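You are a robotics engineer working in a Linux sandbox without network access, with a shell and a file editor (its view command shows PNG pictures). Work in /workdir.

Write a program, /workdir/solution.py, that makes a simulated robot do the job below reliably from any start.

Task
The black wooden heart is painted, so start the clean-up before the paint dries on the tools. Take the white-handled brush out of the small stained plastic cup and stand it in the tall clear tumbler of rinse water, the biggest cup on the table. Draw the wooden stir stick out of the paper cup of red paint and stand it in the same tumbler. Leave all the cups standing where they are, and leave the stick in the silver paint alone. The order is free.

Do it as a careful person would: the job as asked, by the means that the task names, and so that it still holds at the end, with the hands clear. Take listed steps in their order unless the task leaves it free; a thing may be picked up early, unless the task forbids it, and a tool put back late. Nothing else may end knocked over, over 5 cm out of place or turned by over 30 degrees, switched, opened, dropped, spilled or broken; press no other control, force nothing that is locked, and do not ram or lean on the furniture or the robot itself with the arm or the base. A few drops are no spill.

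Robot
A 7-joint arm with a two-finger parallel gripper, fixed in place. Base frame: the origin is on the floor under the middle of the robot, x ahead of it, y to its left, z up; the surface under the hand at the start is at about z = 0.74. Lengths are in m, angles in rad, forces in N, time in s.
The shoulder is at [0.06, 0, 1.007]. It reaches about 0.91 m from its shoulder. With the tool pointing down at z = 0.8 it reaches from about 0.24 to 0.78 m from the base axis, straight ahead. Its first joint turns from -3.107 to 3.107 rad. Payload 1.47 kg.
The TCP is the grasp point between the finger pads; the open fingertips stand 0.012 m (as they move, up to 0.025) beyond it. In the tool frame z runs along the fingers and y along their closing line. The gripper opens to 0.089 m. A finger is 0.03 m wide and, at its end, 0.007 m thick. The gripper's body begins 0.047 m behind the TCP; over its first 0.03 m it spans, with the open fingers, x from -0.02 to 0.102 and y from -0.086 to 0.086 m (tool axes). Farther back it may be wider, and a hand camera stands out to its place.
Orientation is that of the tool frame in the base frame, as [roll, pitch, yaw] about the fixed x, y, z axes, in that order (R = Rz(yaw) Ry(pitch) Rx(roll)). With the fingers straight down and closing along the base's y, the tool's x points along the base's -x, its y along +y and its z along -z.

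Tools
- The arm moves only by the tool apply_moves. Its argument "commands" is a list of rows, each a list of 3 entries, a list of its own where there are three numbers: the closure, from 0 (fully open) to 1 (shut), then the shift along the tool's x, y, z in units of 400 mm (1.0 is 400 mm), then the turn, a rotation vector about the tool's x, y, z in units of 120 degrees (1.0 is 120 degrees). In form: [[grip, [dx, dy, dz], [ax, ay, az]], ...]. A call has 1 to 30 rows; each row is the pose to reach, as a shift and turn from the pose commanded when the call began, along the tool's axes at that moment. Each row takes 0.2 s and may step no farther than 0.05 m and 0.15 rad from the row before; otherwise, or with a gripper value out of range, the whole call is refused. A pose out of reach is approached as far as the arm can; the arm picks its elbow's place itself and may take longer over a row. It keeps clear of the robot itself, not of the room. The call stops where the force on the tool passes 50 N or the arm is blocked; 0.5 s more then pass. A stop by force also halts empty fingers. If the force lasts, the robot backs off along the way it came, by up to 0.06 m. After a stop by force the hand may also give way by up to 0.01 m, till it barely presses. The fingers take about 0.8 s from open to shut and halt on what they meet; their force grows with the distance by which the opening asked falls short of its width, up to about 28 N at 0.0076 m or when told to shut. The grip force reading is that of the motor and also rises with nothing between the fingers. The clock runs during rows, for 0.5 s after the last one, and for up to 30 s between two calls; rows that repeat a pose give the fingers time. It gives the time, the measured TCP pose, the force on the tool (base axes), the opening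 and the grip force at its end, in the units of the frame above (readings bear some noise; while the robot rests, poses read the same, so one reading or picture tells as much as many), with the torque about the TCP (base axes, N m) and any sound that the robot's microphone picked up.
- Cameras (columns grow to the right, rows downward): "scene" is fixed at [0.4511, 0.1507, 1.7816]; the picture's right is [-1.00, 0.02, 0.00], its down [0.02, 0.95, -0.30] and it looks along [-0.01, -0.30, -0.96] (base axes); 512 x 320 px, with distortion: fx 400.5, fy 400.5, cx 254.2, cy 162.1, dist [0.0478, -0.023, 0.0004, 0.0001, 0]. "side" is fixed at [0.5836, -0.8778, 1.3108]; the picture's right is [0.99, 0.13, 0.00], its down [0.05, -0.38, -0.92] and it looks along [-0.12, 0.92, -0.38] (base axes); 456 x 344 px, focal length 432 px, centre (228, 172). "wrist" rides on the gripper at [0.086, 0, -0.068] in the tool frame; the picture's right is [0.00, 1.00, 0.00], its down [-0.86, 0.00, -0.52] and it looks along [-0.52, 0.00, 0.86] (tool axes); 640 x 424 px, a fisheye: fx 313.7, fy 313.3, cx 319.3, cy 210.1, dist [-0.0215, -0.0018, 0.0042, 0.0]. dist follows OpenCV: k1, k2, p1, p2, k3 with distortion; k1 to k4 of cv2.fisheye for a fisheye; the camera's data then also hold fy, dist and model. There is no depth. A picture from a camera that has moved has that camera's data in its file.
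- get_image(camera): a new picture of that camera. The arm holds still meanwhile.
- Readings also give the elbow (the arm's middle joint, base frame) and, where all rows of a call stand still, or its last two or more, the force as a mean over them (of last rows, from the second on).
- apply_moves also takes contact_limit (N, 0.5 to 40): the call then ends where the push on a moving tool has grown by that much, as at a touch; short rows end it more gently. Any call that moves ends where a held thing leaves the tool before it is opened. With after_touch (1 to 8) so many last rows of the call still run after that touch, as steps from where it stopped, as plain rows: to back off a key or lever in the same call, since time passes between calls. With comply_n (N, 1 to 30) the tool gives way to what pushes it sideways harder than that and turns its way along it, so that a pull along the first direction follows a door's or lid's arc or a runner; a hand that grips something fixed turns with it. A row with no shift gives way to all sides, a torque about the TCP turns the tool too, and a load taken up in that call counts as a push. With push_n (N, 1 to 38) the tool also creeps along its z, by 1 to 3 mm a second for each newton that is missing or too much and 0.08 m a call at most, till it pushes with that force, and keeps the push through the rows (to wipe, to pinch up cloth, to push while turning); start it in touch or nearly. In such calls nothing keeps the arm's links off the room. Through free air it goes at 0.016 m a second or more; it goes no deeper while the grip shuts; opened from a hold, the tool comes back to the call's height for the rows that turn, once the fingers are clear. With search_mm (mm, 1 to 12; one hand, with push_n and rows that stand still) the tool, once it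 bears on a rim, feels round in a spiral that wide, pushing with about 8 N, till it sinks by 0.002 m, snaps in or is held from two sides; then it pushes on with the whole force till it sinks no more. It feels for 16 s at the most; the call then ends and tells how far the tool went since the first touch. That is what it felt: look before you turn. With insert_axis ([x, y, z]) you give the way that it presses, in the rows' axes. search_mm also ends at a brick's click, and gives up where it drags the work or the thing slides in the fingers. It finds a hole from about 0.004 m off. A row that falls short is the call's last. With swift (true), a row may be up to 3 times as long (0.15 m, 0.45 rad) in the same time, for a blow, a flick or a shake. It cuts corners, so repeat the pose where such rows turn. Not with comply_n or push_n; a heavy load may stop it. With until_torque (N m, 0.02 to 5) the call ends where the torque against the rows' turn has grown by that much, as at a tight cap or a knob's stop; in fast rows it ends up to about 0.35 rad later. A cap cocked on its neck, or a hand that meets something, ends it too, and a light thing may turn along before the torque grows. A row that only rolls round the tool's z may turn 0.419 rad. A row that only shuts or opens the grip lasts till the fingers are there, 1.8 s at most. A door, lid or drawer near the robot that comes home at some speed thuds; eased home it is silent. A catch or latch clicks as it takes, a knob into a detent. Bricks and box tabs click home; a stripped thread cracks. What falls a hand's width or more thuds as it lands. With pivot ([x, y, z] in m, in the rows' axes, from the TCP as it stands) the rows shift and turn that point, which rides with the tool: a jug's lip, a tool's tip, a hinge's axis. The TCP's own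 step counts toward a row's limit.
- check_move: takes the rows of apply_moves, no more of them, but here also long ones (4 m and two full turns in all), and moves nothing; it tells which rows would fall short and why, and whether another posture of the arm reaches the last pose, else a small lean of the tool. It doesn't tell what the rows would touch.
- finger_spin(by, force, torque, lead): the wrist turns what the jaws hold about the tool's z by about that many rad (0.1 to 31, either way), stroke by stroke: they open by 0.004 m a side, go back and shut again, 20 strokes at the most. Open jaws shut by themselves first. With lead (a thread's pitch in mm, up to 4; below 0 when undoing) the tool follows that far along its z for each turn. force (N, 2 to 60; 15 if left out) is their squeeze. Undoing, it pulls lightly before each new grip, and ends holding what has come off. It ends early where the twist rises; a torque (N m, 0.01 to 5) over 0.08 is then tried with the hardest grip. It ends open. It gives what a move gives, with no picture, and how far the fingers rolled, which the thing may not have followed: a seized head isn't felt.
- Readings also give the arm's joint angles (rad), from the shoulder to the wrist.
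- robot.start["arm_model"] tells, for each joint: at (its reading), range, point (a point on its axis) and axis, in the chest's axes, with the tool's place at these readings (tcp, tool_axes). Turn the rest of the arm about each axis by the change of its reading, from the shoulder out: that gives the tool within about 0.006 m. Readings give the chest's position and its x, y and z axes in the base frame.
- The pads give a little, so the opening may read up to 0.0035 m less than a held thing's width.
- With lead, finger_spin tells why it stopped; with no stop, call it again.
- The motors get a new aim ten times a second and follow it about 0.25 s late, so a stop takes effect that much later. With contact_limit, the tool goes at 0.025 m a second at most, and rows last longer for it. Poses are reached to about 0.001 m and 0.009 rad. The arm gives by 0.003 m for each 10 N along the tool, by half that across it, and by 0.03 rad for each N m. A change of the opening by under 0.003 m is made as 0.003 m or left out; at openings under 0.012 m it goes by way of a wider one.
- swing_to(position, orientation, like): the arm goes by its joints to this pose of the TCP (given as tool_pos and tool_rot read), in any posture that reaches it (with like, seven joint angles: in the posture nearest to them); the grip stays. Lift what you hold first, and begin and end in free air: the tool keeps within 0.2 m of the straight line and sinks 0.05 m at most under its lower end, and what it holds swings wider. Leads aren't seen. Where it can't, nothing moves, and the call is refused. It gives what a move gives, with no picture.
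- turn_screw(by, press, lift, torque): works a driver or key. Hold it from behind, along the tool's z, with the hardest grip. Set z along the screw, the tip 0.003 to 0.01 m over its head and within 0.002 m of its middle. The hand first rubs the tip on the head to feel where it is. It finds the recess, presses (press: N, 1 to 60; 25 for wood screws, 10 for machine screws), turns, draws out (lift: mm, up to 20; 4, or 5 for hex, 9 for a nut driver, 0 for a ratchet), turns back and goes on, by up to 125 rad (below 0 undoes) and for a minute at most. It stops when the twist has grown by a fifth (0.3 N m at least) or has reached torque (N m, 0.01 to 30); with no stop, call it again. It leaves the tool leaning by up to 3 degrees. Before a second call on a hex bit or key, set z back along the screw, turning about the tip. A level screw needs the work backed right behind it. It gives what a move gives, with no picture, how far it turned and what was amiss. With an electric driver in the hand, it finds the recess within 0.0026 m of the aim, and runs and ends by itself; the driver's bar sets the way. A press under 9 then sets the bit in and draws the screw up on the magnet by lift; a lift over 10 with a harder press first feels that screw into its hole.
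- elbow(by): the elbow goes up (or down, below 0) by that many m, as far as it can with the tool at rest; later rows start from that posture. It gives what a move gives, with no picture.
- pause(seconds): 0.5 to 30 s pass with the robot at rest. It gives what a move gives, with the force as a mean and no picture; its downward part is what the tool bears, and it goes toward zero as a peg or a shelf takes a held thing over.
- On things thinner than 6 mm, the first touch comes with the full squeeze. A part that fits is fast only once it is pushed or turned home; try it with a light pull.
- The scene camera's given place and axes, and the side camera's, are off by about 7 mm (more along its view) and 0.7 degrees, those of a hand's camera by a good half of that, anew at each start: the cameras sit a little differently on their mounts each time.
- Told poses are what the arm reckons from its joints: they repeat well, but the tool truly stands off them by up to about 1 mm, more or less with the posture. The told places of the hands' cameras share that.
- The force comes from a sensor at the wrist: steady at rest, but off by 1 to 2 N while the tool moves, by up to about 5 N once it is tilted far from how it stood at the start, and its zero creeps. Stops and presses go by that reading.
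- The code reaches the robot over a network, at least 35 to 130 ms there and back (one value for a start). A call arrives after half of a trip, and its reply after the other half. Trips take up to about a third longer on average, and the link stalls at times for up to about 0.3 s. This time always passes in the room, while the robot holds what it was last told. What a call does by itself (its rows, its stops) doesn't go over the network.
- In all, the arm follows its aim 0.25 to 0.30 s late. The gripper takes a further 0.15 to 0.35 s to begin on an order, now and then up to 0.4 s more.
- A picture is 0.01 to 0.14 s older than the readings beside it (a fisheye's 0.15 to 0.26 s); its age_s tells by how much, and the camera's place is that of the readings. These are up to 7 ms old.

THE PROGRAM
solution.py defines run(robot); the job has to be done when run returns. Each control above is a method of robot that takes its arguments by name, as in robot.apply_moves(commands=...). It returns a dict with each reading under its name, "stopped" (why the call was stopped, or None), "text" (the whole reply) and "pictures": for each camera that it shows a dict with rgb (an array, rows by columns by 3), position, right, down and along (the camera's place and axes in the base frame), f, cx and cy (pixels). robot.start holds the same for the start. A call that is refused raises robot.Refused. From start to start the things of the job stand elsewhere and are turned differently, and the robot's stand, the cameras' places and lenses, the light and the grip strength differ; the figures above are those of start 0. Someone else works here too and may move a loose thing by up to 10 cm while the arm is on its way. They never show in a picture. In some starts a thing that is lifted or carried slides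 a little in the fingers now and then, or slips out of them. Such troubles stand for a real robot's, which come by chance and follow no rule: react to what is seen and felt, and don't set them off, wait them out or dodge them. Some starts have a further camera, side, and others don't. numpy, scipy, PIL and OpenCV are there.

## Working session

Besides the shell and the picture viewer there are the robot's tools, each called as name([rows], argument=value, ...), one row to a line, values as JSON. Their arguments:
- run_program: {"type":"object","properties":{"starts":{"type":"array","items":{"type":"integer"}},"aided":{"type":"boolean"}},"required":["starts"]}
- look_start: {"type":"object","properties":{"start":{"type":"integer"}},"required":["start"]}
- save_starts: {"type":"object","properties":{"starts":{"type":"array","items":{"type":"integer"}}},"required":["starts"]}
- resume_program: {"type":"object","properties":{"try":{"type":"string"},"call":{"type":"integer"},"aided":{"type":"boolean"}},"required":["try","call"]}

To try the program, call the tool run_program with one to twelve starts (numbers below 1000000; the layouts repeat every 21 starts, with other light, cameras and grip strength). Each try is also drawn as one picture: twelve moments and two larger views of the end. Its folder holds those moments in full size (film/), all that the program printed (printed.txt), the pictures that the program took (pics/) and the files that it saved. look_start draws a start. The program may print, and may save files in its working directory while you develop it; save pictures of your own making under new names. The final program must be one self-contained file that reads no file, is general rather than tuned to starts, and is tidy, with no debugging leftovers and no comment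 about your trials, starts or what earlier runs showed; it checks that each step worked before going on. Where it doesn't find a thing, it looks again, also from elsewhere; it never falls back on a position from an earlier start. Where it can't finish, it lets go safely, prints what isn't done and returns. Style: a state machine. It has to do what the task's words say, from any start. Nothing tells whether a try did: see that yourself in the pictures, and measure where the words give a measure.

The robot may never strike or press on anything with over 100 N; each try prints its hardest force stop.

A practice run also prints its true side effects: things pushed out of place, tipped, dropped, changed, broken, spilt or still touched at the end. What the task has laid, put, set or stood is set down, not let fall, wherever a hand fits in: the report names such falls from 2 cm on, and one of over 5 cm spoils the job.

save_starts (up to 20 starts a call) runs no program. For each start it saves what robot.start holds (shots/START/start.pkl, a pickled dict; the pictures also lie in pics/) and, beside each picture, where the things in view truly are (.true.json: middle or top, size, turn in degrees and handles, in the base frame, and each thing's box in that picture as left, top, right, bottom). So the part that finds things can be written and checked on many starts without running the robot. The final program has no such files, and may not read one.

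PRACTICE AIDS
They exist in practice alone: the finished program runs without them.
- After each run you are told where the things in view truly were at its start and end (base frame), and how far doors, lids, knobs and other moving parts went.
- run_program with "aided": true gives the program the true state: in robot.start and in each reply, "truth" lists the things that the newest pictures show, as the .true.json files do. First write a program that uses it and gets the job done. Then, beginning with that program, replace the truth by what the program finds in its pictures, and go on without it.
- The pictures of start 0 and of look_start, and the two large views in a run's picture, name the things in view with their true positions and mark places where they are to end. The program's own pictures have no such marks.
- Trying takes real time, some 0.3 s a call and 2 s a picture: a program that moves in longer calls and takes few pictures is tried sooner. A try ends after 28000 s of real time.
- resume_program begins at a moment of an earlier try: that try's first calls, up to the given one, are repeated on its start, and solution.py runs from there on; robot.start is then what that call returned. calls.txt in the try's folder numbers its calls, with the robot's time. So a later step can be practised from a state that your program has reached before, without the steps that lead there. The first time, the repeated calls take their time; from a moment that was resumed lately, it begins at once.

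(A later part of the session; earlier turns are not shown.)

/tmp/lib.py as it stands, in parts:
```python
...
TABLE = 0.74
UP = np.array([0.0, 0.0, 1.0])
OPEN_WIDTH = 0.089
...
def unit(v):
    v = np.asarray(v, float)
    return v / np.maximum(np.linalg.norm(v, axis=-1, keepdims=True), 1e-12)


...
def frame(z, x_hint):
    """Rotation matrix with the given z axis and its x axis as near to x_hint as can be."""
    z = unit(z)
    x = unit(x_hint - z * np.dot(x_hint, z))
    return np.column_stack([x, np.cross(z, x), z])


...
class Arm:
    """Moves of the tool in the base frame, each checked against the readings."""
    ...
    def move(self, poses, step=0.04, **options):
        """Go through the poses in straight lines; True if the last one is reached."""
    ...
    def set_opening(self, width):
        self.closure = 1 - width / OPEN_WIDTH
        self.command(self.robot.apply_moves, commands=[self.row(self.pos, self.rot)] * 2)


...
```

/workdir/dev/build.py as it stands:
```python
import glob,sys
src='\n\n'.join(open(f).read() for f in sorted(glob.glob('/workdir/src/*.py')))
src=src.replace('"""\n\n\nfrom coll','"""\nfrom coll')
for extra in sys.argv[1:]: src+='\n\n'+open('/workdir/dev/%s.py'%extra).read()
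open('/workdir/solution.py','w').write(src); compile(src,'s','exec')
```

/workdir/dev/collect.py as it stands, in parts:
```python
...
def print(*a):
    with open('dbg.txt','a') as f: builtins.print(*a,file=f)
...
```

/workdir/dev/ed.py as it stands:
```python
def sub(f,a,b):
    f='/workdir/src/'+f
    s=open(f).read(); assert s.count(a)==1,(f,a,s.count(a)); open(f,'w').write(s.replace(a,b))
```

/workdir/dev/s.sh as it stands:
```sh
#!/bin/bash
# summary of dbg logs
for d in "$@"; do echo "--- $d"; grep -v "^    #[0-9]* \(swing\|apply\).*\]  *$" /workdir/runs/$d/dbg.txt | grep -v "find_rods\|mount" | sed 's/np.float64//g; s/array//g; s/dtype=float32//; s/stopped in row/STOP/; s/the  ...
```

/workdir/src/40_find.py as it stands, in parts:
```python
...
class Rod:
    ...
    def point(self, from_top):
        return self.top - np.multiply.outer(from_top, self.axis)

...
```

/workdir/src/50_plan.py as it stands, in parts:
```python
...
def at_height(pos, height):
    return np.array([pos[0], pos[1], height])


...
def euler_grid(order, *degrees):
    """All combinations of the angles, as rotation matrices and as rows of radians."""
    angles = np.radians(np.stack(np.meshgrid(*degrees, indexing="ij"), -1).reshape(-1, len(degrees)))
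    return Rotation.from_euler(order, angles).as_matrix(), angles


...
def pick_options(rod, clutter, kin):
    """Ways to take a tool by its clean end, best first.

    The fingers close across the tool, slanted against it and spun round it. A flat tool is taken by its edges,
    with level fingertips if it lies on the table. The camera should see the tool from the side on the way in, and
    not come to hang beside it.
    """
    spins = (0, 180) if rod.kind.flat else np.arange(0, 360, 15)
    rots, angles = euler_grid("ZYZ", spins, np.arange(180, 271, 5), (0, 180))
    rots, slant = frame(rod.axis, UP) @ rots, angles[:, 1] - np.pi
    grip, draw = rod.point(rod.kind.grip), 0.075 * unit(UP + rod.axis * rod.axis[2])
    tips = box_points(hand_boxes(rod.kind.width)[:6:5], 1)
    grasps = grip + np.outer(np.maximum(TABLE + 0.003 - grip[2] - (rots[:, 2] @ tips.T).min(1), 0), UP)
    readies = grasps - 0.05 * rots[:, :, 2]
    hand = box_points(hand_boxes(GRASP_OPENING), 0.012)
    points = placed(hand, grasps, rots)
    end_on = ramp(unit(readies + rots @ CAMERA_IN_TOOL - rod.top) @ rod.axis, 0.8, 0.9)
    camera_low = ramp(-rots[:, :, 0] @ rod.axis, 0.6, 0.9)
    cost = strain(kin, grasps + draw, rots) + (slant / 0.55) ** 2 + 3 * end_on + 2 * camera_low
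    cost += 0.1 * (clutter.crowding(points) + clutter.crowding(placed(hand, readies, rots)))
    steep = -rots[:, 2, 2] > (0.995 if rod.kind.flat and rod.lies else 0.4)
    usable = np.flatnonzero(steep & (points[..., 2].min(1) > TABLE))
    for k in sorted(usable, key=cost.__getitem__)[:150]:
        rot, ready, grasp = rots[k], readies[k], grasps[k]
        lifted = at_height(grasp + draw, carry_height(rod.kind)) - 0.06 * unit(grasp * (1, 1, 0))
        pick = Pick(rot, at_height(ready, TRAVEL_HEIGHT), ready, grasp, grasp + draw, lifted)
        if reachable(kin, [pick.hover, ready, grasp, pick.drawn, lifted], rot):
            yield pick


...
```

```bash
cd /workdir; cat > dev/pinch.py <<'E'
np.set_printoptions(suppress=True,precision=4,linewidth=200)
def run(robot):
    arm=Arm.__new__(Arm); arm.robot=robot; arm.reading=robot.start; arm.closure=1-0.036/OPEN_WIDTH
    def truth():
        tr=robot.get_image(camera='wrist')['truth']; tr=tr['things'] if isinstance(tr,dict) else tr
        t=[t for t in tr if t['name']=='red stir stick'][0]
        az=np.radians(t['yaw']-90); return np.array(t['centre']),np.array([np.cos(az),np.sin(az),0]),t
    for press,opening,off,grip in TRIALS:
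        c,u,t=truth()
        if u@arm.rot[:,0]<0: u=-u
        rot=frame(-UP,u); p=c+u*(0.057-grip)+rot[:,1]*off
        arm.set_opening(opening)
        arm.move([(at_height(p,0.80),rot)]); arm.move([(at_height(p,0.769),rot)],step=0.012)
        arm.move([(at_height(p,0.759),rot)],step=0.001,contact_limit=2.5); z=arm.pos[2]
        if press: arm.move([(arm.pos-press*UP,rot)],step=0.001)
        f=arm.reading['ft_force']; arm.set_opening(0); w=arm.width; f2=arm.reading['ft_force']; z2=arm.pos[2]; low=arm.pos
        ok=[]
        if w>0.0007:
            for q in (low+0.02*UP,low+0.06*UP+(0.03,0,0),low+0.02*UP):
                arm.move([(q,rot)],step=0.03); ok.append(arm.width)
                if arm.width<0.0007: break
            if arm.width>0.0007:
                tt=truth()[2]; ok.append((tt['tilt'],np.round(arm.rot.T@(tt['centre']-arm.pos),4)))
                arm.move([(low+0.003*UP,rot)],step=0.005)
        else: arm.move([(low+0.02*UP,rot)],step=0.01)
        print((press,opening,off,grip),'z',z,f[2],'shut',w,f2[2],z2,ok)
        arm.set_opening(0.036); arm.move([(at_height(arm.pos,0.83),rot)])
TRIALS=[(p,o,f,0.02) for f in (0.002,-0.004) for p in (0,0.002,0.004) for o in (0.036,0.022)]
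E
python3 dev/build.py pinch
```

```text
(no output)
```

resume_program(try="016_start78", call=53, aided=true)

```text
start 78: the program ran to its end; ended at 229 s after 116 calls; force stops 0; side effects: red stick was dropped, not set down; picture: runs/017_start78/film.png
truly, at the start (base frame, m): art brush middle [0.872, -0.067, 0.814], turned 179.0 degrees; rinse cup middle [0.424, -0.132, 0.795], turned 4.0 degrees; red stir stick middle [0.627, -0.154, 0.791], turned -20.0 degrees; gold paint flip lid middle [0.582, -0.354, 0.836], turned to -0.0 degrees (shut 0.0, open 150.0); gold paint cap middle [0.582, -0.354, 0.824], turned -1.0 degrees; pearl paint flip lid middle [0.607, -0.298, 0.836], turned to -0.0 degrees (shut 0.0, open 150.0); pearl paint cap middle [0.607, -0.298, 0.824], turned -5.0 degrees; gold paint bottle middle [0.582, -0.354, 0.784], turned -1.0 degrees
truly, at the end (base frame, m): art brush middle [0.872, -0.067, 0.814], turned 179.0 degrees; rinse cup middle [0.42, -0.132, 0.795], turned 5.0 degrees; red stir stick middle [0.501, -0.167, 0.741], turned -156.0 degrees; pearl paint cap middle [0.607, -0.298, 0.824], turned -5.0 degrees; pearl paint flip lid middle [0.607, -0.298, 0.836], turned to -0.0 degrees (shut 0.0, open 150.0); pearl paint bottle middle [0.607, -0.298, 0.784], turned -5.0 degrees; red paint cup middle [0.635, -0.139, 0.768], turned -6.0 degrees; gold paint cap middle [0.582, -0.354, 0.824], turned -1.0 degrees; gold paint flip lid middle [0.582, -0.354, 0.836], turned to -0.0 degrees (shut 0.0, open 150.0); gold paint bottle middle [0.582, -0.354, 0.784], turned -1.0 degrees; gold paint cup middle [0.697, -0.158, 0.768], turned -10.0 degrees; red paint tube middle [0.673, -0.04, 0.83],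 turned 173.0 degrees; tube cap middle [0.673, -0.04, 0.751], turned 173.0 degrees; silver paint cup middle [0.764, -0.095, 0.768], turned -14.0 degrees; texture paste tube middle [0.73, -0.011, 0.837], turned 169.0 degrees; silver stir stick middle [0.782, -0.096, 0.791], turned 87.0 degrees
truly, parts that move: gold paint flip lid turns from 0 (shut) to 150 (open) degrees: -0 at the start, -0 to -0 on the way, -0 at the end; pearl paint flip lid turns from 0 (shut) to 150 (open) degrees: -0 at the start, -0 to -0 on the way, -0 at the end
(0, 0.036, 0.002, 0.02) z 0.7645 0.6 shut 0.0 3.7 0.766 []
(0, 0.022, 0.002, 0.02) z 0.7652 0.5 shut 0.0 2.7 0.7661 []
(0.002, 0.036, 0.002, 0.02) z 0.7644 4.7 shut 0.0 5.9 0.766 []
(0.002, 0.022, 0.002, 0.02) z 0.7651 4.7 shut 0.0 6.0 0.7661 []
(0.004, 0.036, 0.002, 0.02) z 0.7645 8.9 shut 0.0 9.7 0.7659 []
(0.004, 0.022, 0.002, 0.02) z 0.7651 8.0 shut 0.0 8.5 0.7662 []
(0, 0.036, -0.004, 0.02) z 0.7644 0.7 shut 0.0 3.7 0.7661 []
(0, 0.022, -0.004, 0.02) z 0.7651 0.9 shut 0.0 2.5 0.7662 []
(0.002, 0.036, -0.004, 0.02) z 0.7644 4.3 shut 0.0 6.4 0.766 []
(0.002, 0.022, -0.004, 0.02) z 0.7651 4.3 shut 0.0 5.5 0.766 []
(0.004, 0.036, -0.004, 0.02) z 0.7644 7.5 shut 0.0 10.8 0.7657 []
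(0.004, 0.022, -0.004, 0.02) z 0.7653 8.1 shut 0.0 8.7 0.7658 []
```

```bash
cd /workdir; python3 - <<'E'
s=open('dev/pinch.py').read()
s=s.replace("for press,opening,off,grip in TRIALS","for press,opening,off,grip,tilt,shut in TRIALS")
s=s.replace("rot=frame(-UP,u); p=c+u*(0.057-grip)+rot[:,1]*off","a=np.radians(tilt); rot=frame(-UP*np.cos(a)-u*np.sin(a),u); p=c+u*(0.057-grip)+rot[:,1]*off; h=0.74+0.025*np.cos(a)+0.015*np.sin(abs(a))")
s=s.replace("at_height(p,0.769)","at_height(p,h+0.004)").replace("at_height(p,0.759)","at_height(p,h-0.006)")
s=s.replace("arm.set_opening(0); w=arm.width","[arm.set_opening(x) for x in shut]; w=arm.width")
s=s.replace("print((press,opening,off,grip)","print((press,opening,off,grip,tilt,shut)")
s=s[:s.index('TRIALS=')]+"TRIALS=[(p,0.022,0.001,0.025,t,sh) for t in (0,12,25) for p in (0,0.002) for sh in ((0.0088,),(0.013,0.0088),(0.007,),(0,))]\n"
open('dev/pinch.py','w').write(s)
E
python3 dev/build.py pinch
```

```text
(no output)
```

resume_program(try="016_start78", call=53, aided=true)

```text
start 78: the program ran to its end; ended at 450 s after 314 calls; force stops 0; side effects: pearl paint tipped; pearl paint was pushed out of place; picture: runs/018_start78/film.png
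truly, at the start (base frame, m): art brush middle [0.872, -0.067, 0.814], turned 179.0 degrees; rinse cup middle [0.424, -0.132, 0.795], turned 4.0 degrees; red stir stick middle [0.627, -0.154, 0.791], turned -20.0 degrees; gold paint flip lid middle [0.582, -0.354, 0.836], turned to -0.0 degrees (shut 0.0, open 150.0); gold paint cap middle [0.582, -0.354, 0.824], turned -1.0 degrees; pearl paint flip lid middle [0.607, -0.298, 0.836], turned to -0.0 degrees (shut 0.0, open 150.0); pearl paint cap middle [0.607, -0.298, 0.824], turned -5.0 degrees; gold paint bottle middle [0.582, -0.354, 0.784], turned -1.0 degrees
truly, at the end (base frame, m): art brush middle [0.872, -0.067, 0.814], turned 179.0 degrees; rinse cup middle [0.422, -0.132, 0.795], turned 5.0 degrees; red stir stick middle [0.529, -0.189, 0.741], turned -151.0 degrees; pearl paint cap middle [0.592, -0.217, 0.756], turned 8.0 degrees; pearl paint flip lid middle [0.59, -0.205, 0.756], turned to 0.0 degrees (shut 0.0, open 150.0); pearl paint bottle middle [0.597, -0.257, 0.756], turned 8.0 degrees; red paint cup middle [0.635, -0.139, 0.768], turned -6.0 degrees; gold paint cap middle [0.58, -0.357, 0.824], turned -1.0 degrees; gold paint flip lid middle [0.58, -0.358, 0.836], turned to -0.0 degrees (shut 0.0, open 150.0); gold paint bottle middle [0.58, -0.357, 0.784], turned -1.0 degrees; gold paint cup middle [0.697, -0.158, 0.768], turned -10.0 degrees; red paint tube middle [0.673, -0.04, 0.83], turned 173.0 degrees; portion cup middle [0.744, -0.371, 0.766], turned 161.0 degrees; silver paint cup middle [0.764, -0.095, 0.768], turned -14.0 degrees; silver stir stick middle [0.782, -0.096, 0.791], turned 87.0 degrees; texture paste tube middle [0.73, -0.011, 0.837], turned 169.0 degrees
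truly, parts that move: gold paint flip lid turns from 0 (shut) to 150 (open) degrees: -0 at the start, -0 to -0 on the way, -0 at the end; pearl paint flip lid turns from 0 (shut) to 150 (open) degrees: -0 at the start, -0 to -0 on the way, 0 at the end
.7 shut 0.0079 6.6 0.7665 [0.0079, 0.0079, 0.0079, (90, array([-0.033 ,  0.0032,  0.0455]))]
(0.002, 0.022, 0.001, 0.025, 0, (0.007,)) z 0.7652 3.5 shut 0.0065 6.1 0.7664 [0.0061, 0.0061, 0.0061, (90, array([-0.0331, -0.0003,  0.0457]))]
(0.002, 0.022, 0.001, 0.025, 0, (0,)) z 0.7652 4.7 shut 0.0 6.2 0.7661 []
(0, 0.022, 0.001, 0.025, 12, (0.0088,)) z 0.7678 0.9 shut 0.0094 0.2 0.7679 [0.0094, 0.0094, 0.0094, (89, array([-0.0255, -0.0015,  0.0337]))]
(0, 0.022, 0.001, 0.025, 12, (0.013, 0.0088)) z 0.7676 0.3 shut 0.0097 0.2 0.7676 [0.0097, 0.0097, 0.0097, (90, array([-0.0256, -0.0008,  0.0328]))]
(0, 0.022, 0.001, 0.025, 12, (0.007,)) z 0.7677 0.2 shut 0.0097 0.2 0.7677 [0.0097, 0.0068, 0.0068, (90, array([ 0.0125, -0.0273,  0.0451]))]
(0, 0.022, 0.001, 0.025, 12, (0,)) z 0.7677 0.3 shut 0.0 2.2 0.7685 []
(0.002, 0.022, 0.001, 0.025, 12, (0.0088,)) z 0.7862 11.1 shut 0.0079 10.8 0.7914 [0.0079, 0.0079, 0.0079, (90, array([-0.029 ,  0.0034,  0.0785]))]
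(0.002, 0.022, 0.001, 0.025, 12, (0.013, 0.0088)) z 0.7856 11.4 shut 0.0079 10.9 0.7909 [0.0079, 0.0079, 0.0079, (90, array([-0.03  ,  0.0042,  0.0788]))]
(0.002, 0.022, 0.001, 0.025, 12, (0.007,)) z 0.7857 3.8 shut 0.0061 3.8 0.7853 [0.0061, 0.0061, 0.0061, (90, array([-0.0287,  0.0022,  0.0722]))]
(0.002, 0.022, 0.001, 0.025, 12, (0,)) z 0.7851 0.8 shut 0.0 0.4 0.7828 []
(0, 0.022, 0.001, 0.025, 25, (0.0088,)) z 0.7692 0.3 shut 0.0097 0.1 0.7692 [0.0097, 0.0097, 0.0097, (90, array([-0.0165, -0.0002,  0.0391]))]
(0, 0.022, 0.001, 0.025, 25, (0.013, 0.0088)) z 0.7691 0.6 shut 0.0097 0.2 0.7692 [0.0097, 0.0097, 0.0097, (90, array([-0.0171, -0.0001,  0.0388]))]
(0, 0.022, 0.001, 0.025, 25, (0.007,)) z 0.7691 0.6 shut 0.0097 0.0 0.7693 [0.0097, 0.0097, 0.0097, (90, array([-0.0177, -0.0012,  0.0392]))]
(0, 0.022, 0.001, 0.025, 25, (0,)) z 0.7691 0.5 shut 0.0097 0.0 0.7691 [0.0097, 0.0097, 0.0097, (90, array([-0.0178, -0.0003,  0.0395]))]
(0.002, 0.022, 0.001, 0.025, 25, (0.0088,)) z 0.7694 4.7 shut 0.0097 5.3 0.769 [0.0094, 0.0094, 0.0094, (90, array([-0.0062, -0.0044,  0.0563]))]
(0.002, 0.022, 0.001, 0.025, 25, (0.013, 0.0088)) z 0.7689 3.8 shut 0.0097 4.0 0.7689 [0.0097, 0.0097, 0.0097, (90, array([-0.0176, -0.0002,  0.0396]))]
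(0.002, 0.022, 0.001, 0.025, 25, (0.007,)) z 0.769 4.4 shut 0.0097 3.8 0.7689 [0.0097, 0.0097, 0.0097, (90, array([-0.0184, -0.0004,  0.0397]))]
(0.002, 0.022, 0.001, 0.025, 25, (0,)) z 0.7692 4.9 shut 0.0097 4.0 0.7687 [0.0097, 0.0097, 0.0097, (90, array([-0.0183, -0.001 ,  0.0393]))]
```

```bash
cd /workdir/dev; python3 - <<'E'
from ed import sub
f='50_plan.py'
sub(f,'''    The fingers close across the tool, slanted against it and spun round it. A flat tool is taken by its edges,
    with level fingertips if it lies on the table. The camera should see the tool from the side on the way in, and
    not come to hang beside it.
''','''    The fingers close across the tool, slanted against it and spun round it. A flat tool is taken by its edges;
    off the table, only the fingertips' corners get hold of them. The camera should see the tool from the side on
    the way in, and not come to hang beside it.
''')
sub(f,'''    spins = (0, 180) if rod.kind.flat else np.arange(0, 360, 15)
    rots, angles = euler_grid("ZYZ", spins, np.arange(180, 271, 5), (0, 180))
''','''    spins, most_slant = ((0, 180), 70) if rod.kind.flat else (np.arange(0, 360, 15), 90)
    rots, angles = euler_grid("ZYZ", spins, 180 + np.arange(0, most_slant + 1, 5), (0, 180))
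''')
sub(f,'''    grip, draw = rod.point(rod.kind.grip), 0.075 * unit(UP + rod.axis * rod.axis[2])
''','''    grip, draw = rod.point(0.024 if rod.lies else rod.kind.grip), 0.075 * unit(UP + rod.axis * rod.axis[2])
''')
sub(f,'''    steep = -rots[:, 2, 2] > (0.995 if rod.kind.flat and rod.lies else 0.4)
    usable = np.flatnonzero(steep & (points[..., 2].min(1) > TABLE))
''','''    usable = np.flatnonzero((rots[:, 2, 2] < -0.4) & (points[..., 2].min(1) > TABLE))
''')
E
cd ..; python3 dev/build.py shim; echo
```

```text
(no output)
```

run_program(starts=[100,101,102,103,104,105,106,107,108,109,110,111])

```text
start 100: the program ran to its end; ended at 123 s after 75 calls; force stops 0; side effects: none; picture: runs/019_start100/film.png
truly, at the start (base frame, m): art brush middle [0.822, -0.117, 0.814], turned 179.0 degrees; rinse cup middle [0.321, -0.151, 0.795], turned -2.0 degrees; red stir stick middle [0.577, -0.204, 0.791], turned -20.0 degrees; gold paint flip lid middle [0.532, -0.404, 0.836], turned to -0.0 degrees (shut 0.0, open 150.0); pearl paint flip lid middle [0.557, -0.348, 0.836], turned to -0.0 degrees (shut 0.0, open 150.0); gold paint cap middle [0.532, -0.404, 0.824], turned -1.0 degrees; pearl paint cap middle [0.557, -0.348, 0.824], turned -5.0 degrees; gold paint bottle middle [0.532, -0.404, 0.784], turned -1.0 degrees; pearl paint bottle middle [0.557, -0.348, 0.784], turned -5.0 degrees; red paint cup middle [0.585, -0.189, 0.768], turned -6.0 degrees; red paint tube middle [0.623, -0.09, 0.83], turned 173.0 degrees; gold paint cup middle [0.647, -0.208, 0.768], turned -10.0 degrees
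truly, at the end (base frame, m): art brush middle [0.31, -0.164, 0.814], turned -93.0 degrees; rinse cup middle [0.321, -0.151, 0.795], turned -2.0 degrees; red stir stick middle [0.318, -0.151, 0.79], turned -77.0 degrees; red paint tube middle [0.623, -0.09, 0.83], turned 173.0 degrees; red paint cup middle [0.585, -0.189, 0.768], turned -6.0 degrees; pearl paint flip lid middle [0.557, -0.348, 0.836], turned to -0.0 degrees (shut 0.0, open 150.0); pearl paint cap middle [0.557, -0.348, 0.824], turned -5.0 degrees; texture paste tube middle [0.68, -0.061, 0.837], turned 169.0 degrees; tube cap middle [0.623, -0.09, 0.751], turned 173.0 degrees; gold paint flip lid middle [0.532, -0.404, 0.836], turned to -0.0 degrees (shut 0.0, open 150.0); gold paint cap middle [0.532, -0.404, 0.824], turned -1.0 degrees; pearl paint bottle middle [0.557, -0.348, 0.784], turned -5.0 degrees; gold paint cup middle [0.647, -0.208, 0.768], turned -10.0 degrees; gold paint bottle middle [0.532, -0.404, 0.784], turned -1.0 degrees
truly, parts that move: gold paint flip lid turns from 0 (shut) to 150 (open) degrees: -0 at the start, -0 to -0 on the way, -0 at the end; pearl paint flip lid turns from 0 (shut) to 150 (open) degrees: -0 at the start, -0 to -0 on the way, -0 at the end
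The stir stick stands in the tumbler.
The brush stands in the tumbler.

start 101: the program ran to its end; ended at 122 s after 72 calls; force stops 0; side effects: none; picture: runs/019_start101/film.png
truly, at the start (base frame, m): art brush middle [0.822, -0.117, 0.814], turned 179.0 degrees; rinse cup middle [0.408, -0.625, 0.795], turned -163.0 degrees; red stir stick middle [0.577, -0.204, 0.791], turned -20.0 degrees; red paint tube middle [0.623, -0.09, 0.83], turned 173.0 degrees; texture paste tube middle [0.68, -0.061, 0.837], turned 169.0 degrees
truly, at the end (base frame, m): art brush middle [0.384, -0.612, 0.82], turned 160.0 degrees; rinse cup middle [0.408, -0.625, 0.795], turned -163.0 degrees; red stir stick middle [0.409, -0.62, 0.79], turned 47.0 degrees; gold paint flip lid middle [0.532, -0.404, 0.836], turned to -0.0 degrees (shut 0.0, open 150.0); gold paint cap middle [0.532, -0.404, 0.824], turned -1.0 degrees; gold paint bottle middle [0.532, -0.404, 0.784], turned -1.0 degrees; pearl paint flip lid middle [0.557, -0.348, 0.836], turned to -0.0 degrees (shut 0.0, open 150.0); pearl paint cap middle [0.557, -0.348, 0.824], turned -5.0 degrees; pearl paint bottle middle [0.557, -0.348, 0.784], turned -5.0 degrees; portion cup middle [0.691, -0.549, 0.766], turned 157.0 degrees; craft brush middle [0.448, -0.878, 0.744], turned 180.0 degrees; portion cup middle [0.694, -0.421, 0.766], turned 161.0 degrees; painted heart middle [0.747, -0.507, 0.795], turned -90.0 degrees
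truly, parts that move: pearl paint flip lid turns from 0 (shut) to 150 (open) degrees: -0 at the start, -0 to -0 on the way, -0 at the end; gold paint flip lid turns from 0 (shut) to 150 (open) degrees: -0 at the start, -0 to -0 on the way, -0 at the end
The stir stick stands in the tumbler.
The brush stands in the tumbler.

start 102: the program ran to its end; ended at 122 s after 72 calls; force stops 0; side effects: none; picture: runs/019_start102/film.png
truly, at the start (base frame, m): art brush middle [0.822, -0.117, 0.814], turned 179.0 degrees; rinse cup middle [0.421, -0.148, 0.795], turned -138.0 degrees; red stir stick middle [0.577, -0.204, 0.791], turned -20.0 degrees; gold paint flip lid middle [0.532, -0.404, 0.836], turned to -0.0 degrees (shut 0.0, open 150.0); pearl paint flip lid middle [0.557, -0.348, 0.836], turned to -0.0 degrees (shut 0.0, open 150.0); gold paint cap middle [0.532, -0.404, 0.824], turned -1.0 degrees; pearl paint cap middle [0.557, -0.348, 0.824], turned -5.0 degrees; gold paint bottle middle [0.532, -0.404, 0.784], turned -1.0 degrees; pearl paint bottle middle [0.557, -0.348, 0.784], turned -5.0 degrees
truly, at the end (base frame, m): art brush middle [0.409, -0.162, 0.814], turned 137.0 degrees; rinse cup middle [0.421, -0.148, 0.795], turned -138.0 degrees; red stir stick middle [0.424, -0.152, 0.79], turned -27.0 degrees; pearl paint flip lid middle [0.557, -0.348, 0.836], turned to -0.0 degrees (shut 0.0, open 150.0); pearl paint cap middle [0.557, -0.348, 0.824], turned -5.0 degrees; red paint tube middle [0.623, -0.09, 0.83], turned 173.0 degrees; gold paint flip lid middle [0.532, -0.404, 0.836], turned to -0.0 degrees (shut 0.0, open 150.0); red paint cup middle [0.585, -0.189, 0.768], turned -6.0 degrees; gold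 paint cap middle [0.532, -0.404, 0.824], turned -1.0 degrees; pearl paint bottle middle [0.557, -0.348, 0.784], turned -5.0 degrees; gold paint bottle middle [0.532, -0.404, 0.784], turned -1.0 degrees; gold paint cup middle [0.647, -0.208, 0.768], turned -10.0 degrees; texture paste tube middle [0.68, -0.061, 0.837], turned 169.0 degrees; tube cap middle [0.623, -0.09, 0.751], turned 173.0 degrees; silver stir stick middle [0.732, -0.146, 0.791], turned 87.0 degrees; silver paint cup middle [0.714, -0.145, 0.768], turned -14.0 degrees
truly, parts that move: gold paint flip lid turns from 0 (shut) to 150 (open) degrees: -0 at the start, -0 to -0 on the way, -0 at the end; pearl paint flip lid turns from 0 (shut) to 150 (open) degrees: -0 at the start, -0 to -0 on the way, -0 at the end
The stir stick stands in the tumbler.
The brush stands in the tumbler.

start 103: the program ran to its end; ended at 121 s after 72 calls; force stops 0; side effects: none; picture: runs/019_start103/film.png
truly, at the start (base frame, m): art brush middle [0.822, -0.117, 0.814], turned 179.0 degrees; rinse cup middle [0.417, -0.539, 0.795], turned 153.0 degrees; red stir stick middle [0.577, -0.204, 0.791], turned -20.0 degrees
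truly, at the end (base frame, m): art brush middle [0.404, -0.561, 0.82], turned 158.0 degrees; rinse cup middle [0.417, -0.539, 0.795], turned 153.0 degrees; red stir stick middle [0.419, -0.541, 0.791], turned -88.0 degrees; gold paint flip lid middle [0.532, -0.404, 0.836], turned to -0.0 degrees (shut 0.0, open 150.0); gold paint cap middle [0.532, -0.404, 0.824], turned -1.0 degrees; pearl paint flip lid middle [0.557, -0.348, 0.836], turned to -0.0 degrees (shut 0.0, open 150.0); pearl paint cap middle [0.557, -0.348, 0.824], turned -5.0 degrees; gold paint bottle middle [0.532, -0.404, 0.784], turned -1.0 degrees; pearl paint bottle middle [0.557, -0.348, 0.784], turned -5.0 degrees; portion cup middle [0.694, -0.421, 0.766], turned 161.0 degrees; portion cup middle [0.691, -0.549, 0.766], turned 157.0 degrees; red paint cup middle [0.585, -0.188, 0.768], turned -4.0 degrees
truly, parts that move: pearl paint flip lid turns from 0 (shut) to 150 (open) degrees: -0 at the start, -0 to -0 on the way, -0 at the end; gold paint flip lid turns from 0 (shut) to 150 (open) degrees: -0 at the start, -0 to -0 on the way, -0 at the end
The stir stick stands in the tumbler.
The brush stands in the tumbler.

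start 104: the program ran to its end; ended at 120 s after 72 calls; force stops 0; side effects: none; picture: runs/019_start104/film.png
truly, at the start (base frame, m): art brush middle [0.822, -0.017, 0.814], turned 179.0 degrees; rinse cup middle [0.296, -0.009, 0.795], turned 76.0 degrees; red stir stick middle [0.577, -0.104, 0.791], turned -20.0 degrees; red paint tube middle [0.623, 0.01, 0.83], turned 173.0 degrees; texture paste tube middle [0.68, 0.039, 0.837], turned 169.0 degrees; red paint cup middle [0.585, -0.089, 0.768], turned -6.0 degrees; tube cap middle [0.623, 0.01, 0.751], turned 173.0 degrees; tube cap middle [0.68, 0.039, 0.754], turned 169.0 degrees
truly, at the end (base frame, m): art brush middle [0.297, -0.025, 0.814], turned -50.0 degrees; rinse cup middle [0.296, -0.009, 0.795], turned 76.0 degrees; red stir stick middle [0.291, -0.011, 0.79], turned -26.0 degrees; pearl paint flip lid middle [0.557, -0.248, 0.836], turned to -0.0 degrees (shut 0.0, open 150.0); red paint tube middle [0.623, 0.01, 0.83], turned 173.0 degrees; pearl paint cap middle [0.557, -0.248, 0.824], turned -5.0 degrees; red paint cup middle [0.585, -0.089, 0.768], turned -6.0 degrees; gold paint flip lid middle [0.532, -0.304, 0.836], turned to -0.0 degrees (shut 0.0, open 150.0); gold paint cap middle [0.532, -0.304, 0.824], turned -1.0 degrees
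truly, parts that move: pearl paint flip lid turns from 0 (shut) to 150 (open) degrees: -0 at the start, -0 to -0 on the way, -0 at the end; gold paint flip lid turns from 0 (shut) to 150 (open) degrees: -0 at the start, -0 to -0 on the way, -0 at the end
The stir stick stands in the tumbler.
The brush stands in the tumbler.

start 105: the program ran to its end; ended at 124 s after 72 calls; force stops 0; side effects: none; picture: runs/019_start105/film.png
truly, at the start (base frame, m): art brush middle [0.822, -0.067, 0.814], turned 179.0 degrees; rinse cup middle [0.346, -0.113, 0.795], turned -153.0 degrees; red stir stick middle [0.577, -0.154, 0.791], turned -20.0 degrees; pearl paint flip lid middle [0.557, -0.298, 0.836], turned to -0.0 degrees (shut 0.0, open 150.0); gold paint flip lid middle [0.532, -0.354, 0.836], turned to -0.0 degrees (shut 0.0, open 150.0); pearl paint cap middle [0.557, -0.298, 0.824], turned -5.0 degrees; gold paint cap middle [0.532, -0.354, 0.824], turned -1.0 degrees; pearl paint bottle middle [0.557, -0.298, 0.784], turned -5.0 degrees; gold paint bottle middle [0.532, -0.354, 0.784], turned -1.0 degrees
truly, at the end (base frame, m): art brush middle [0.357, -0.093, 0.818], turned -107.0 degrees; rinse cup middle [0.346, -0.113, 0.795], turned -153.0 degrees; red stir stick middle [0.345, -0.116, 0.791], turned -133.0 degrees; pearl paint flip lid middle [0.557, -0.298, 0.836], turned to -0.0 degrees (shut 0.0, open 150.0); pearl paint cap middle [0.557, -0.298, 0.824], turned -5.0 degrees; gold paint flip lid middle [0.532, -0.354, 0.836], turned to -0.0 degrees (shut 0.0, open 150.0); gold paint cap middle [0.532, -0.354, 0.824], turned -1.0 degrees; red paint cup middle [0.585, -0.138, 0.768], turned -4.0 degrees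; pearl paint bottle middle [0.557, -0.298, 0.784], turned -5.0 degrees; red paint tube middle [0.623, -0.04, 0.83], turned 173.0 degrees; gold paint bottle middle [0.532, -0.354, 0.784], turned -1.0 degrees
truly, parts that move: pearl paint flip lid turns from 0 (shut) to 150 (open) degrees: -0 at the start, -0 to -0 on the way, -0 at the end; gold paint flip lid turns from 0 (shut) to 150 (open) degrees: -0 at the start, -0 to -0 on the way, -0 at the end
The stir stick stands in the tumbler.
The brush stands in the tumbler.

start 106: the program ran to its end; ended at 131 s after 80 calls; force stops 0; side effects: none; picture: runs/019_start106/film.png
truly, at the start (base frame, m): art brush middle [0.822, -0.117, 0.814], turned 179.0 degrees; rinse cup middle [0.309, -0.179, 0.795], turned -164.0 degrees; red stir stick middle [0.577, -0.204, 0.791], turned -20.0 degrees
truly, at the end (base frame, m): art brush middle [0.327, -0.158, 0.821], turned -142.0 degrees; rinse cup middle [0.309, -0.179, 0.795], turned -164.0 degrees; red stir stick middle [0.306, -0.18, 0.79], turned -86.0 degrees; pearl paint flip lid middle [0.557, -0.348, 0.836], turned to -0.0 degrees (shut 0.0, open 150.0); pearl paint cap middle [0.557, -0.348, 0.824], turned -5.0 degrees; gold paint flip lid middle [0.532, -0.404, 0.836], turned to -0.0 degrees (shut 0.0, open 150.0); gold paint cap middle [0.532, -0.404, 0.824], turned -1.0 degrees; red paint cup middle [0.585, -0.189, 0.768], turned -6.0 degrees; red paint tube middle [0.623, -0.09, 0.83], turned 173.0 degrees; pearl paint bottle middle [0.557, -0.348, 0.784], turned -5.0 degrees; gold paint bottle middle [0.532, -0.404, 0.784], turned -1.0 degrees
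truly, parts that move: pearl paint flip lid turns from 0 (shut) to 150 (open) degrees: -0 at the start, -0 to -0 on the way, -0 at the end; gold paint flip lid turns from 0 (shut) to 150 (open) degrees: -0 at the start, -0 to -0 on the way, -0 at the end
The stir stick stands in the tumbler.
The brush stands in the tumbler.

start 107: the program ran to its end; ended at 127 s after 79 calls; force stops 0; side effects: none; picture: runs/019_start107/film.png
truly, at the start (base frame, m): art brush middle [0.872, -0.067, 0.814], turned 179.0 degrees; rinse cup middle [0.294, -0.139, 0.795], turned 117.0 degrees; red stir stick middle [0.627, -0.154, 0.791], turned -20.0 degrees; tote lid middle [0.575, 0.445, 0.886], turned -90.0 degrees
truly, at the end (base frame, m): art brush middle [0.279, -0.141, 0.813], turned -118.0 degrees; rinse cup middle [0.294, -0.139, 0.795], turned 117.0 degrees; red stir stick middle [0.293, -0.148, 0.791], turned 170.0 degrees; pearl paint flip lid middle [0.607, -0.298, 0.836], turned to -0.0 degrees (shut 0.0, open 150.0); gold paint flip lid middle [0.582, -0.354, 0.836], turned to -0.0 degrees (shut 0.0, open 150.0); pearl paint cap middle [0.607, -0.298, 0.824], turned -5.0 degrees; gold paint cap middle [0.582, -0.354, 0.824], turned -1.0 degrees
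truly, parts that move: pearl paint flip lid turns from 0 (shut) to 150 (open) degrees: -0 at the start, -0 to -0 on the way, -0 at the end; gold paint flip lid turns from 0 (shut) to 150 (open) degrees: -0 at the start, -0 to -0 on the way, -0 at the end
The stir stick stands in the tumbler.
The brush stands in the tumbler.

start 108: the program ran to its end; ended at 124 s after 75 calls; force stops 0; side effects: none; picture: runs/019_start108/film.png
truly, at the start (base frame, m): art brush middle [0.822, -0.067, 0.814], turned 179.0 degrees; rinse cup middle [0.315, -0.122, 0.795], turned -78.0 degrees; red stir stick middle [0.577, -0.154, 0.791], turned -20.0 degrees; tote lid middle [0.525, 0.445, 0.886], turned -90.0 degrees
truly, at the end (base frame, m): art brush middle [0.328, -0.096, 0.823], turned -145.0 degrees; rinse cup middle [0.315, -0.122, 0.795], turned -78.0 degrees; red stir stick middle [0.314, -0.129, 0.792], turned -146.0 degrees; pearl paint flip lid middle [0.557, -0.298, 0.836], turned to -0.0 degrees (shut 0.0, open 150.0); pearl paint cap middle [0.557, -0.298, 0.824], turned -5.0 degrees; gold paint flip lid middle [0.532, -0.354, 0.836], turned to -0.0 degrees (shut 0.0, open 150.0); gold paint cap middle [0.532, -0.354, 0.824], turned -1.0 degrees; red paint cup middle [0.585, -0.139, 0.768], turned -6.0 degrees; red paint tube middle [0.623, -0.04, 0.83], turned 173.0 degrees; pearl paint bottle middle [0.557, -0.298, 0.784], turned -5.0 degrees; gold paint bottle middle [0.532, -0.354, 0.784], turned -1.0 degrees
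truly, parts that move: pearl paint flip lid turns from 0 (shut) to 150 (open) degrees: -0 at the start, -0 to -0 on the way, -0 at the end; gold paint flip lid turns from 0 (shut) to 150 (open) degrees: -0 at the start, -0 to -0 on the way, -0 at the end
The stir stick stands in the tumbler.
The brush stands in the tumbler.

start 109: the program ran to its end; ended at 124 s after 88 calls; force stops 0; side effects: none; picture: runs/019_start109/film.png
truly, at the start (base frame, m): art brush middle [0.822, -0.067, 0.814], turned 179.0 degrees; rinse cup middle [0.229, -0.063, 0.795], turned 163.0 degrees; red stir stick middle [0.577, -0.154, 0.791], turned -20.0 degrees; pearl paint flip lid middle [0.557, -0.298, 0.836], turned to -0.0 degrees (shut 0.0, open 150.0); pearl paint cap middle [0.557, -0.298, 0.824], turned -5.0 degrees; gold paint flip lid middle [0.532, -0.354, 0.836], turned to -0.0 degrees (shut 0.0, open 150.0); gold paint cap middle [0.532, -0.354, 0.824], turned -1.0 degrees; pearl paint bottle middle [0.557, -0.298, 0.784], turned -5.0 degrees; gold paint bottle middle [0.532, -0.354, 0.784], turned -1.0 degrees; red paint tube middle [0.623, -0.04, 0.83], turned 173.0 degrees; red paint cup middle [0.585, -0.139, 0.768], turned -6.0 degrees; gold paint cup middle [0.647, -0.158, 0.768], turned -10.0 degrees; texture paste tube middle [0.68, -0.011, 0.837], turned 169.0 degrees
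truly, at the end (base frame, m): art brush middle [0.244, -0.081, 0.819], turned -114.0 degrees; rinse cup middle [0.229, -0.063, 0.795], turned 163.0 degrees; red stir stick middle [0.234, -0.06, 0.79], turned -108.0 degrees
truly, parts that move: pearl paint flip lid turns from 0 (shut) to 150 (open) degrees: -0 at the start, -0 to -0 on the way, -0 at the end; gold paint flip lid turns from 0 (shut) to 150 (open) degrees: -0 at the start, -0 to -0 on the way, -0 at the end
The stir stick stands in the tumbler.
The brush stands in the tumbler.

start 110: the program ran to its end; ended at 124 s after 72 calls; force stops 0; side effects: none; picture: runs/019_start110/film.png
truly, at the start (base frame, m): art brush middle [0.872, -0.067, 0.814], turned 179.0 degrees; rinse cup middle [0.383, -0.243, 0.795], turned 126.0 degrees; red stir stick middle [0.627, -0.154, 0.791], turned -20.0 degrees; red paint tube middle [0.673, -0.04, 0.83], turned 173.0 degrees; texture paste tube middle [0.73, -0.011, 0.837], turned 169.0 degrees; red paint cup middle [0.635, -0.139, 0.768], turned -6.0 degrees
truly, at the end (base frame, m): art brush middle [0.384, -0.271, 0.822], turned -115.0 degrees; rinse cup middle [0.383, -0.243, 0.795], turned 125.0 degrees; red stir stick middle [0.38, -0.244, 0.79], turned -49.0 degrees; pearl paint flip lid middle [0.607, -0.298, 0.836], turned to -0.0 degrees (shut 0.0, open 150.0); gold paint flip lid middle [0.582, -0.354, 0.836], turned to -0.0 degrees (shut 0.0, open 150.0); pearl paint cap middle [0.607, -0.298, 0.824], turned -5.0 degrees; gold paint cap middle [0.582, -0.354, 0.824], turned -1.0 degrees; pearl paint bottle middle [0.607, -0.298, 0.784], turned -5.0 degrees; gold paint bottle middle [0.582, -0.354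, 0.784], turned -1.0 degrees; red paint cup middle [0.636, -0.138, 0.768], turned -5.0 degrees; red paint tube middle [0.673, -0.04, 0.83], turned 173.0 degrees; gold paint cup middle [0.697, -0.158, 0.768], turned -10.0 degrees; tube cap middle [0.673, -0.04, 0.751], turned 173.0 degrees
truly, parts that move: pearl paint flip lid turns from 0 (shut) to 150 (open) degrees: -0 at the start, -0 to -0 on the way, -0 at the end; gold paint flip lid turns from 0 (shut) to 150 (open) degrees: -0 at the start, -0 to -0 on the way, -0 at the end
The stir stick stands in the tumbler.
The brush stands in the tumbler.

start 111: the program ran to its end; ended at 127 s after 72 calls; force stops 0; side effects: none; picture: runs/019_start111/film.png
truly, at the start (base frame, m): art brush middle [0.822, -0.017, 0.814], turned 179.0 degrees; rinse cup middle [0.366, -0.083, 0.795], turned -12.0 degrees; red stir stick middle [0.577, -0.104, 0.791], turned -20.0 degrees; tote lid middle [0.525, 0.495, 0.886], turned -90.0 degrees; red paint tube middle [0.623, 0.01, 0.83], turned 173.0 degrees; texture paste tube middle [0.68, 0.039, 0.837], turned 169.0 degrees
truly, at the end (base frame, m): art brush middle [0.372, -0.059, 0.82], turned -108.0 degrees; rinse cup middle [0.366, -0.083, 0.795], turned -12.0 degrees; red stir stick middle [0.364, -0.085, 0.79], turned -34.0 degrees; pearl paint flip lid middle [0.557, -0.248, 0.836], turned to -0.0 degrees (shut 0.0, open 150.0); pearl paint cap middle [0.557, -0.248, 0.824], turned -5.0 degrees; gold paint flip lid middle [0.532, -0.304, 0.836], turned to -0.0 degrees (shut 0.0, open 150.0); gold paint cap middle [0.532, -0.304, 0.824], turned -1.0 degrees; pearl paint bottle middle [0.557, -0.248, 0.784], turned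 -5.0 degrees; red paint cup middle [0.585, -0.088, 0.768], turned -5.0 degrees; gold paint bottle middle [0.532, -0.304, 0.784], turned -1.0 degrees; red paint tube middle [0.623, 0.01, 0.83], turned 173.0 degrees; gold paint cup middle [0.647, -0.108, 0.768], turned -10.0 degrees; tube cap middle [0.623, 0.01, 0.751], turned 173.0 degrees
truly, parts that move: pearl paint flip lid turns from 0 (shut) to 150 (open) degrees: -0 at the start, -0 to -0 on the way, -0 at the end; gold paint flip lid turns from 0 (shut) to 150 (open) degrees: -0 at the start, -0 to -0 on the way, -0 at the end
The stir stick stands in the tumbler.
The brush stands in the tumbler.
```

```bash
cd /workdir; for s in 100 106 107 108 109; do W=150 dev/s.sh 019_start$s | grep -v "pick z\|place z\|find_shift\|^== \(grasp\|draw\|release\|choose\)\|find_rod \|^== approach"; done
```

```text
--- 019_start100
== survey stir stick 0.0
 find_tumblers 2.1s ([0.65, 0.26, 0.23], ([ 0.32, -0.15, 0.74]), '')
== locate stir stick 9.5
== carry stir stick 42.0
 follow_tumbler 0.1s ('0.76', ([ 1., -2.]), 'err', '')
== lower stir stick 46.0
 follow_tumbler 0.1s ('0.74', ([-1., -1.]), 'err', '')
 #29 apply 56.7 [0.3186, -0.1506, 0.8441] [-0.7, -0.3, 0.2, 2.7, 0.1, 0.8, -0.6] 0.0095 [-0.1, 0.1, 0.9] STOP 13: touch
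 follow_tumbler 0.2s ('0.58', ([1., 2.]), 'err', '')
== confirm stir stick 59.9
 REFUSED swing_to it found no way there; nothing moved
 follow_tumbler 0.3s ('0.73', ([0., 0.]), 'err', '')
 find_standing 1.0s ('stir stick', '0.71 mid [ 0.32 -0.15 0.789] ax [-0.56 -0.29 0.77]')
== locate brush 71.2
== carry brush 93.5
 follow_tumbler 0.1s ('0.56', ([-1., -7.]), 'err', '')
== lower brush 97.5
 follow_tumbler 0.1s ('0.65', ([0., 8.]), 'err', '')
 #62 apply 108.2 [0.3187, -0.1694, 0.8823] [-0.3, -0.3, -0.5, 2.6, 0.2, 1.1, 0.7] 0.0066 [0.0, 0.1, 0.5] STOP 11: touch
 follow_tumbler 0.1s ('0.60', ([ 1., -4.]), 'err', '')
== confirm brush 112.2
 REFUSED swing_to it found no way there; nothing moved
 REFUSED swing_to it found no way there; nothing moved
 follow_tumbler 0.3s ('0.68', ([1., 2.]), 'err', '')
 find_standing 1.8s ('brush', '0.58 mid [ 0.311 -0.164 0.815] ax [-0.5 -0.1 0.86]')
--- 019_start106
== survey stir stick 0.0
 find_tumblers 1.4s ([0.63, 0.22, 0.22], ([ 0.31 , -0.178, 0.74 ]), '')
== locate stir stick 10.2
== carry stir stick 42.6
 follow_tumbler 0.1s ('0.73', ([-1., -2.]), 'err', '')
== lower stir stick 46.6
 follow_tumbler 0.1s ('0.70', ([0., 1.]), 'err', '')
 #29 apply 56.8 [0.3035, -0.1792, 0.8417] [-0.8, -0.3, 0.2, 2.7, 0.0, 0.8, -0.6] 0.0097 [0.2, -0.2, 0.5] STOP 13: touch
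 follow_tumbler 0.1s ('0.62', ([2., 0.]), 'err', '')
== confirm stir stick 60.0
 REFUSED swing_to it found no way there; nothing moved
 REFUSED swing_to it found no way there; nothing moved
 REFUSED swing_to it found no way there; nothing moved
 follow_tumbler 0.3s ('0.75', ([-2., 0.]), 'err', '')
 find_standing 1.0s ('stir stick', '0.71 mid [ 0.307 -0.18 0.79 ] ax [-0.62 -0.02 0.79]')
== locate brush 74.0
== carry brush 98.7
 follow_tumbler 0.1s ('0.68', ([0., 1.]), 'err', '')
== lower brush 103.1
 follow_tumbler 0.1s ('0.74', ([ 1., -1.]), 'err', '')
 #65 apply 113.5 [0.3178, -0.1568, 0.8803] [-0.2, -0.4, -0.5, 2.7, 0.0, 0.9, 1.4] 0.0069 [0.3, -0.4, 0.4] STOP 13: touch
 follow_tumbler 0.1s ('0.75', ([-2., 0.]), 'err', '')
== confirm brush 117.0
 REFUSED swing_to it found no way there; nothing moved
 REFUSED swing_to it found no way there; nothing moved
 REFUSED swing_to it found no way there; nothing moved
 follow_tumbler 0.3s ('0.67', ([0., 1.]), 'err', '')
 find_standing 1.6s ('brush', '0.64 mid [ 0.326 -0.16 0.818] ax [0.27 0.1 0.96]')
--- 019_start107
== survey stir stick 0.0
 find_tumblers 1.8s ([0.63, 0.24, 0.24], ([ 0.296, -0.14 , 0.74 ]), '')
== locate stir stick 10.6
== carry stir stick 42.5
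 follow_tumbler 0.1s ('0.75', ([-4., 1.]), 'err', '')
== lower stir stick 46.1
 follow_tumbler 0.1s ('0.76', ([3., 2.]), 'err', '')
 #29 apply 56.4 [0.2898, -0.1375, 0.8433] [-0.7, -0.5, 0.2, 2.9, 0.1, 0.8, -0.6] 0.0095 [0.0, 0.3, 0.5] STOP 14: touch
 follow_tumbler 0.1s ('0.55', ([-2., -1.]), 'err', '')
== confirm stir stick 59.6
 REFUSED swing_to it found no way there; nothing moved
 REFUSED swing_to it found no way there; nothing moved
 REFUSED swing_to it found no way there; nothing moved
 REFUSED swing_to it found no way there; nothing moved
 follow_tumbler 0.3s ('0.72', ([ 0., -1.]), 'err', '')
 find_standing 0.9s ('stir stick', '0.39 mid [ 0.295 -0.142 0.787] ax [-0.63 -0.06 0.77]')
== locate brush 73.1
== carry brush 96.4
 follow_tumbler 0.1s ('0.55', ([ 1., -4.]), 'err', '')
== lower brush 100.6
 follow_tumbler 0.1s ('0.65', ([-1., 7.]), 'err', '')
 #65 apply 111.6 [0.2831, -0.1196, 0.8803] [-0.3, -0.2, -0.4, 2.5, 0.2, 1.3, 0.2] 0.0073 [0.1, 0.2, 0.8] STOP 13: touch
 follow_tumbler 0.1s ('0.49', ([ 1., -4.]), 'err', '')
== confirm brush 115.0
 REFUSED swing_to it found no way there; nothing moved
 REFUSED swing_to it found no way there; nothing moved
 REFUSED swing_to it found no way there; nothing moved
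 follow_tumbler 0.3s ('0.68', ([0., 1.]), 'err', '')
 find_standing 1.8s ('brush', '0.63 mid [ 0.28 -0.141 0.811] ax [-0.39 -0.37 0.84]')
--- 019_start108
== survey stir stick 0.0
 find_tumblers 2.7s ([0.65, 0.24, 0.23], ([ 0.316, -0.124, 0.74 ]), '')
== locate stir stick 8.7
== carry stir stick 39.4
 follow_tumbler 0.1s ('0.75', ([-1., -1.]), 'err', '')
== lower stir stick 42.9
 follow_tumbler 0.1s ('0.72', ([0., 1.]), 'err', '')
 #29 apply 52.8 [0.3172, -0.1244, 0.8463] [-0.7, -0.4, 0.3, 2.8, 0.1, 0.8, -0.5] 0.0096 [-0.3, 0.2, 1.6] STOP 13: touch
 follow_tumbler 0.1s ('0.57', ([3., 1.]), 'err', '')
== confirm stir stick 56.2
 REFUSED swing_to it found no way there; nothing moved
 REFUSED swing_to it found no way there; nothing moved
 follow_tumbler 0.3s ('0.75', ([-2., 0.]), 'err', '')
 find_standing 0.9s ('stir stick', '0.38 mid [ 0.317 -0.129 0.792] ax [-0.59 -0.14 0.8 ]')
== locate brush 69.3
== carry brush 94.3
 follow_tumbler 0.1s ('0.60', ([-1., -1.]), 'err', '')
== lower brush 98.6
 follow_tumbler 0.1s ('0.72', ([1., 3.]), 'err', '')
 #63 apply 108.5 [0.325, -0.1003, 0.8855] [-0.1, -0.6, -0.5, 2.8, 0.1, 0.9, 1.5] 0.0067 [-0.1, -0.4, 1.1] STOP 11: touch
 follow_tumbler 0.1s ('0.78', ([-1., -2.]), 'err', '')
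== confirm brush 112.1
 REFUSED swing_to it found no way there; nothing moved
 follow_tumbler 0.3s ('0.72', ([0., 0.]), 'err', '')
 find_standing 1.6s ('brush', '0.62 mid [ 0.329 -0.1 0.82 ] ax [0.17 0.13 0.98]')
--- 019_start109
== survey stir stick 0.0
 find_tumblers 2.3s ([0.4, 0.25, 0.23], ([ 0.234, -0.062, 0.74 ]), '')
 REFUSED swing_to it found no way there; nothing moved
 follow_tumbler 1.0s ('0.73', ([-5., 0.]), 'err', '')
== locate stir stick 24.8
== carry stir stick 45.0
 follow_tumbler 0.1s ('0.58', ([-5., -3.]), 'err', '')
== lower stir stick 48.8
 follow_tumbler 0.1s ('0.58', ([6., 1.]), 'err', '')
 #34 apply 58.6 [0.2323, -0.0593, 0.8508] [-0.7, -0.7, 0.4, 2.9, 0.2, 1.2, -0.5] 0.0095 [0.6, 0.3, 0.7] STOP 10: touch
 follow_tumbler 0.1s ('0.58', ([2., 4.]), 'err', '')
== confirm stir stick 62.0
 REFUSED swing_to it found no way there; nothing moved
 REFUSED swing_to it found no way there; nothing moved
 REFUSED swing_to it found no way there; nothing moved
 REFUSED swing_to it found no way there; nothing moved
 follow_tumbler 0.7s ('0.69', ([-3., -1.]), 'err', '')
 find_standing 1.5s ('stir stick', '0.74 mid [ 0.231 -0.059 0.793] ax [ 0.56 -0.25 0.79]')
== locate brush 73.0
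== carry brush 96.2
 follow_tumbler 0.1s ('0.64', ([ 0., -6.]), 'err', '')
== lower brush 100.8
 follow_tumbler 0.1s ('0.72', ([0., 6.]), 'err', '')
 #71 apply 110.5 [0.2295, -0.08, 0.8866] [-0.1, -0.8, -0.6, 2.8, -0.1, 1.3, 1.1] 0.0065 [0.7, -0.6, 0.3] STOP 9: touch
 follow_tumbler 0.1s ('0.55', ([-1., -4.]), 'err', '')
== confirm brush 113.9
 REFUSED swing_to it found no way there; nothing moved
 REFUSED swing_to it found no way there; nothing moved
 REFUSED swing_to it found no way there; nothing moved
 REFUSED swing_to it found no way there; nothing moved
 REFUSED swing_to it found no way there; nothing moved
 follow_tumbler 0.3s ('0.65', ([1., 4.]), 'err', '')
 find_standing 1.9s ('brush', '0.49 mid [ 0.242 -0.08 0.819] ax [ 0.35 -0.2 0.91]')
```

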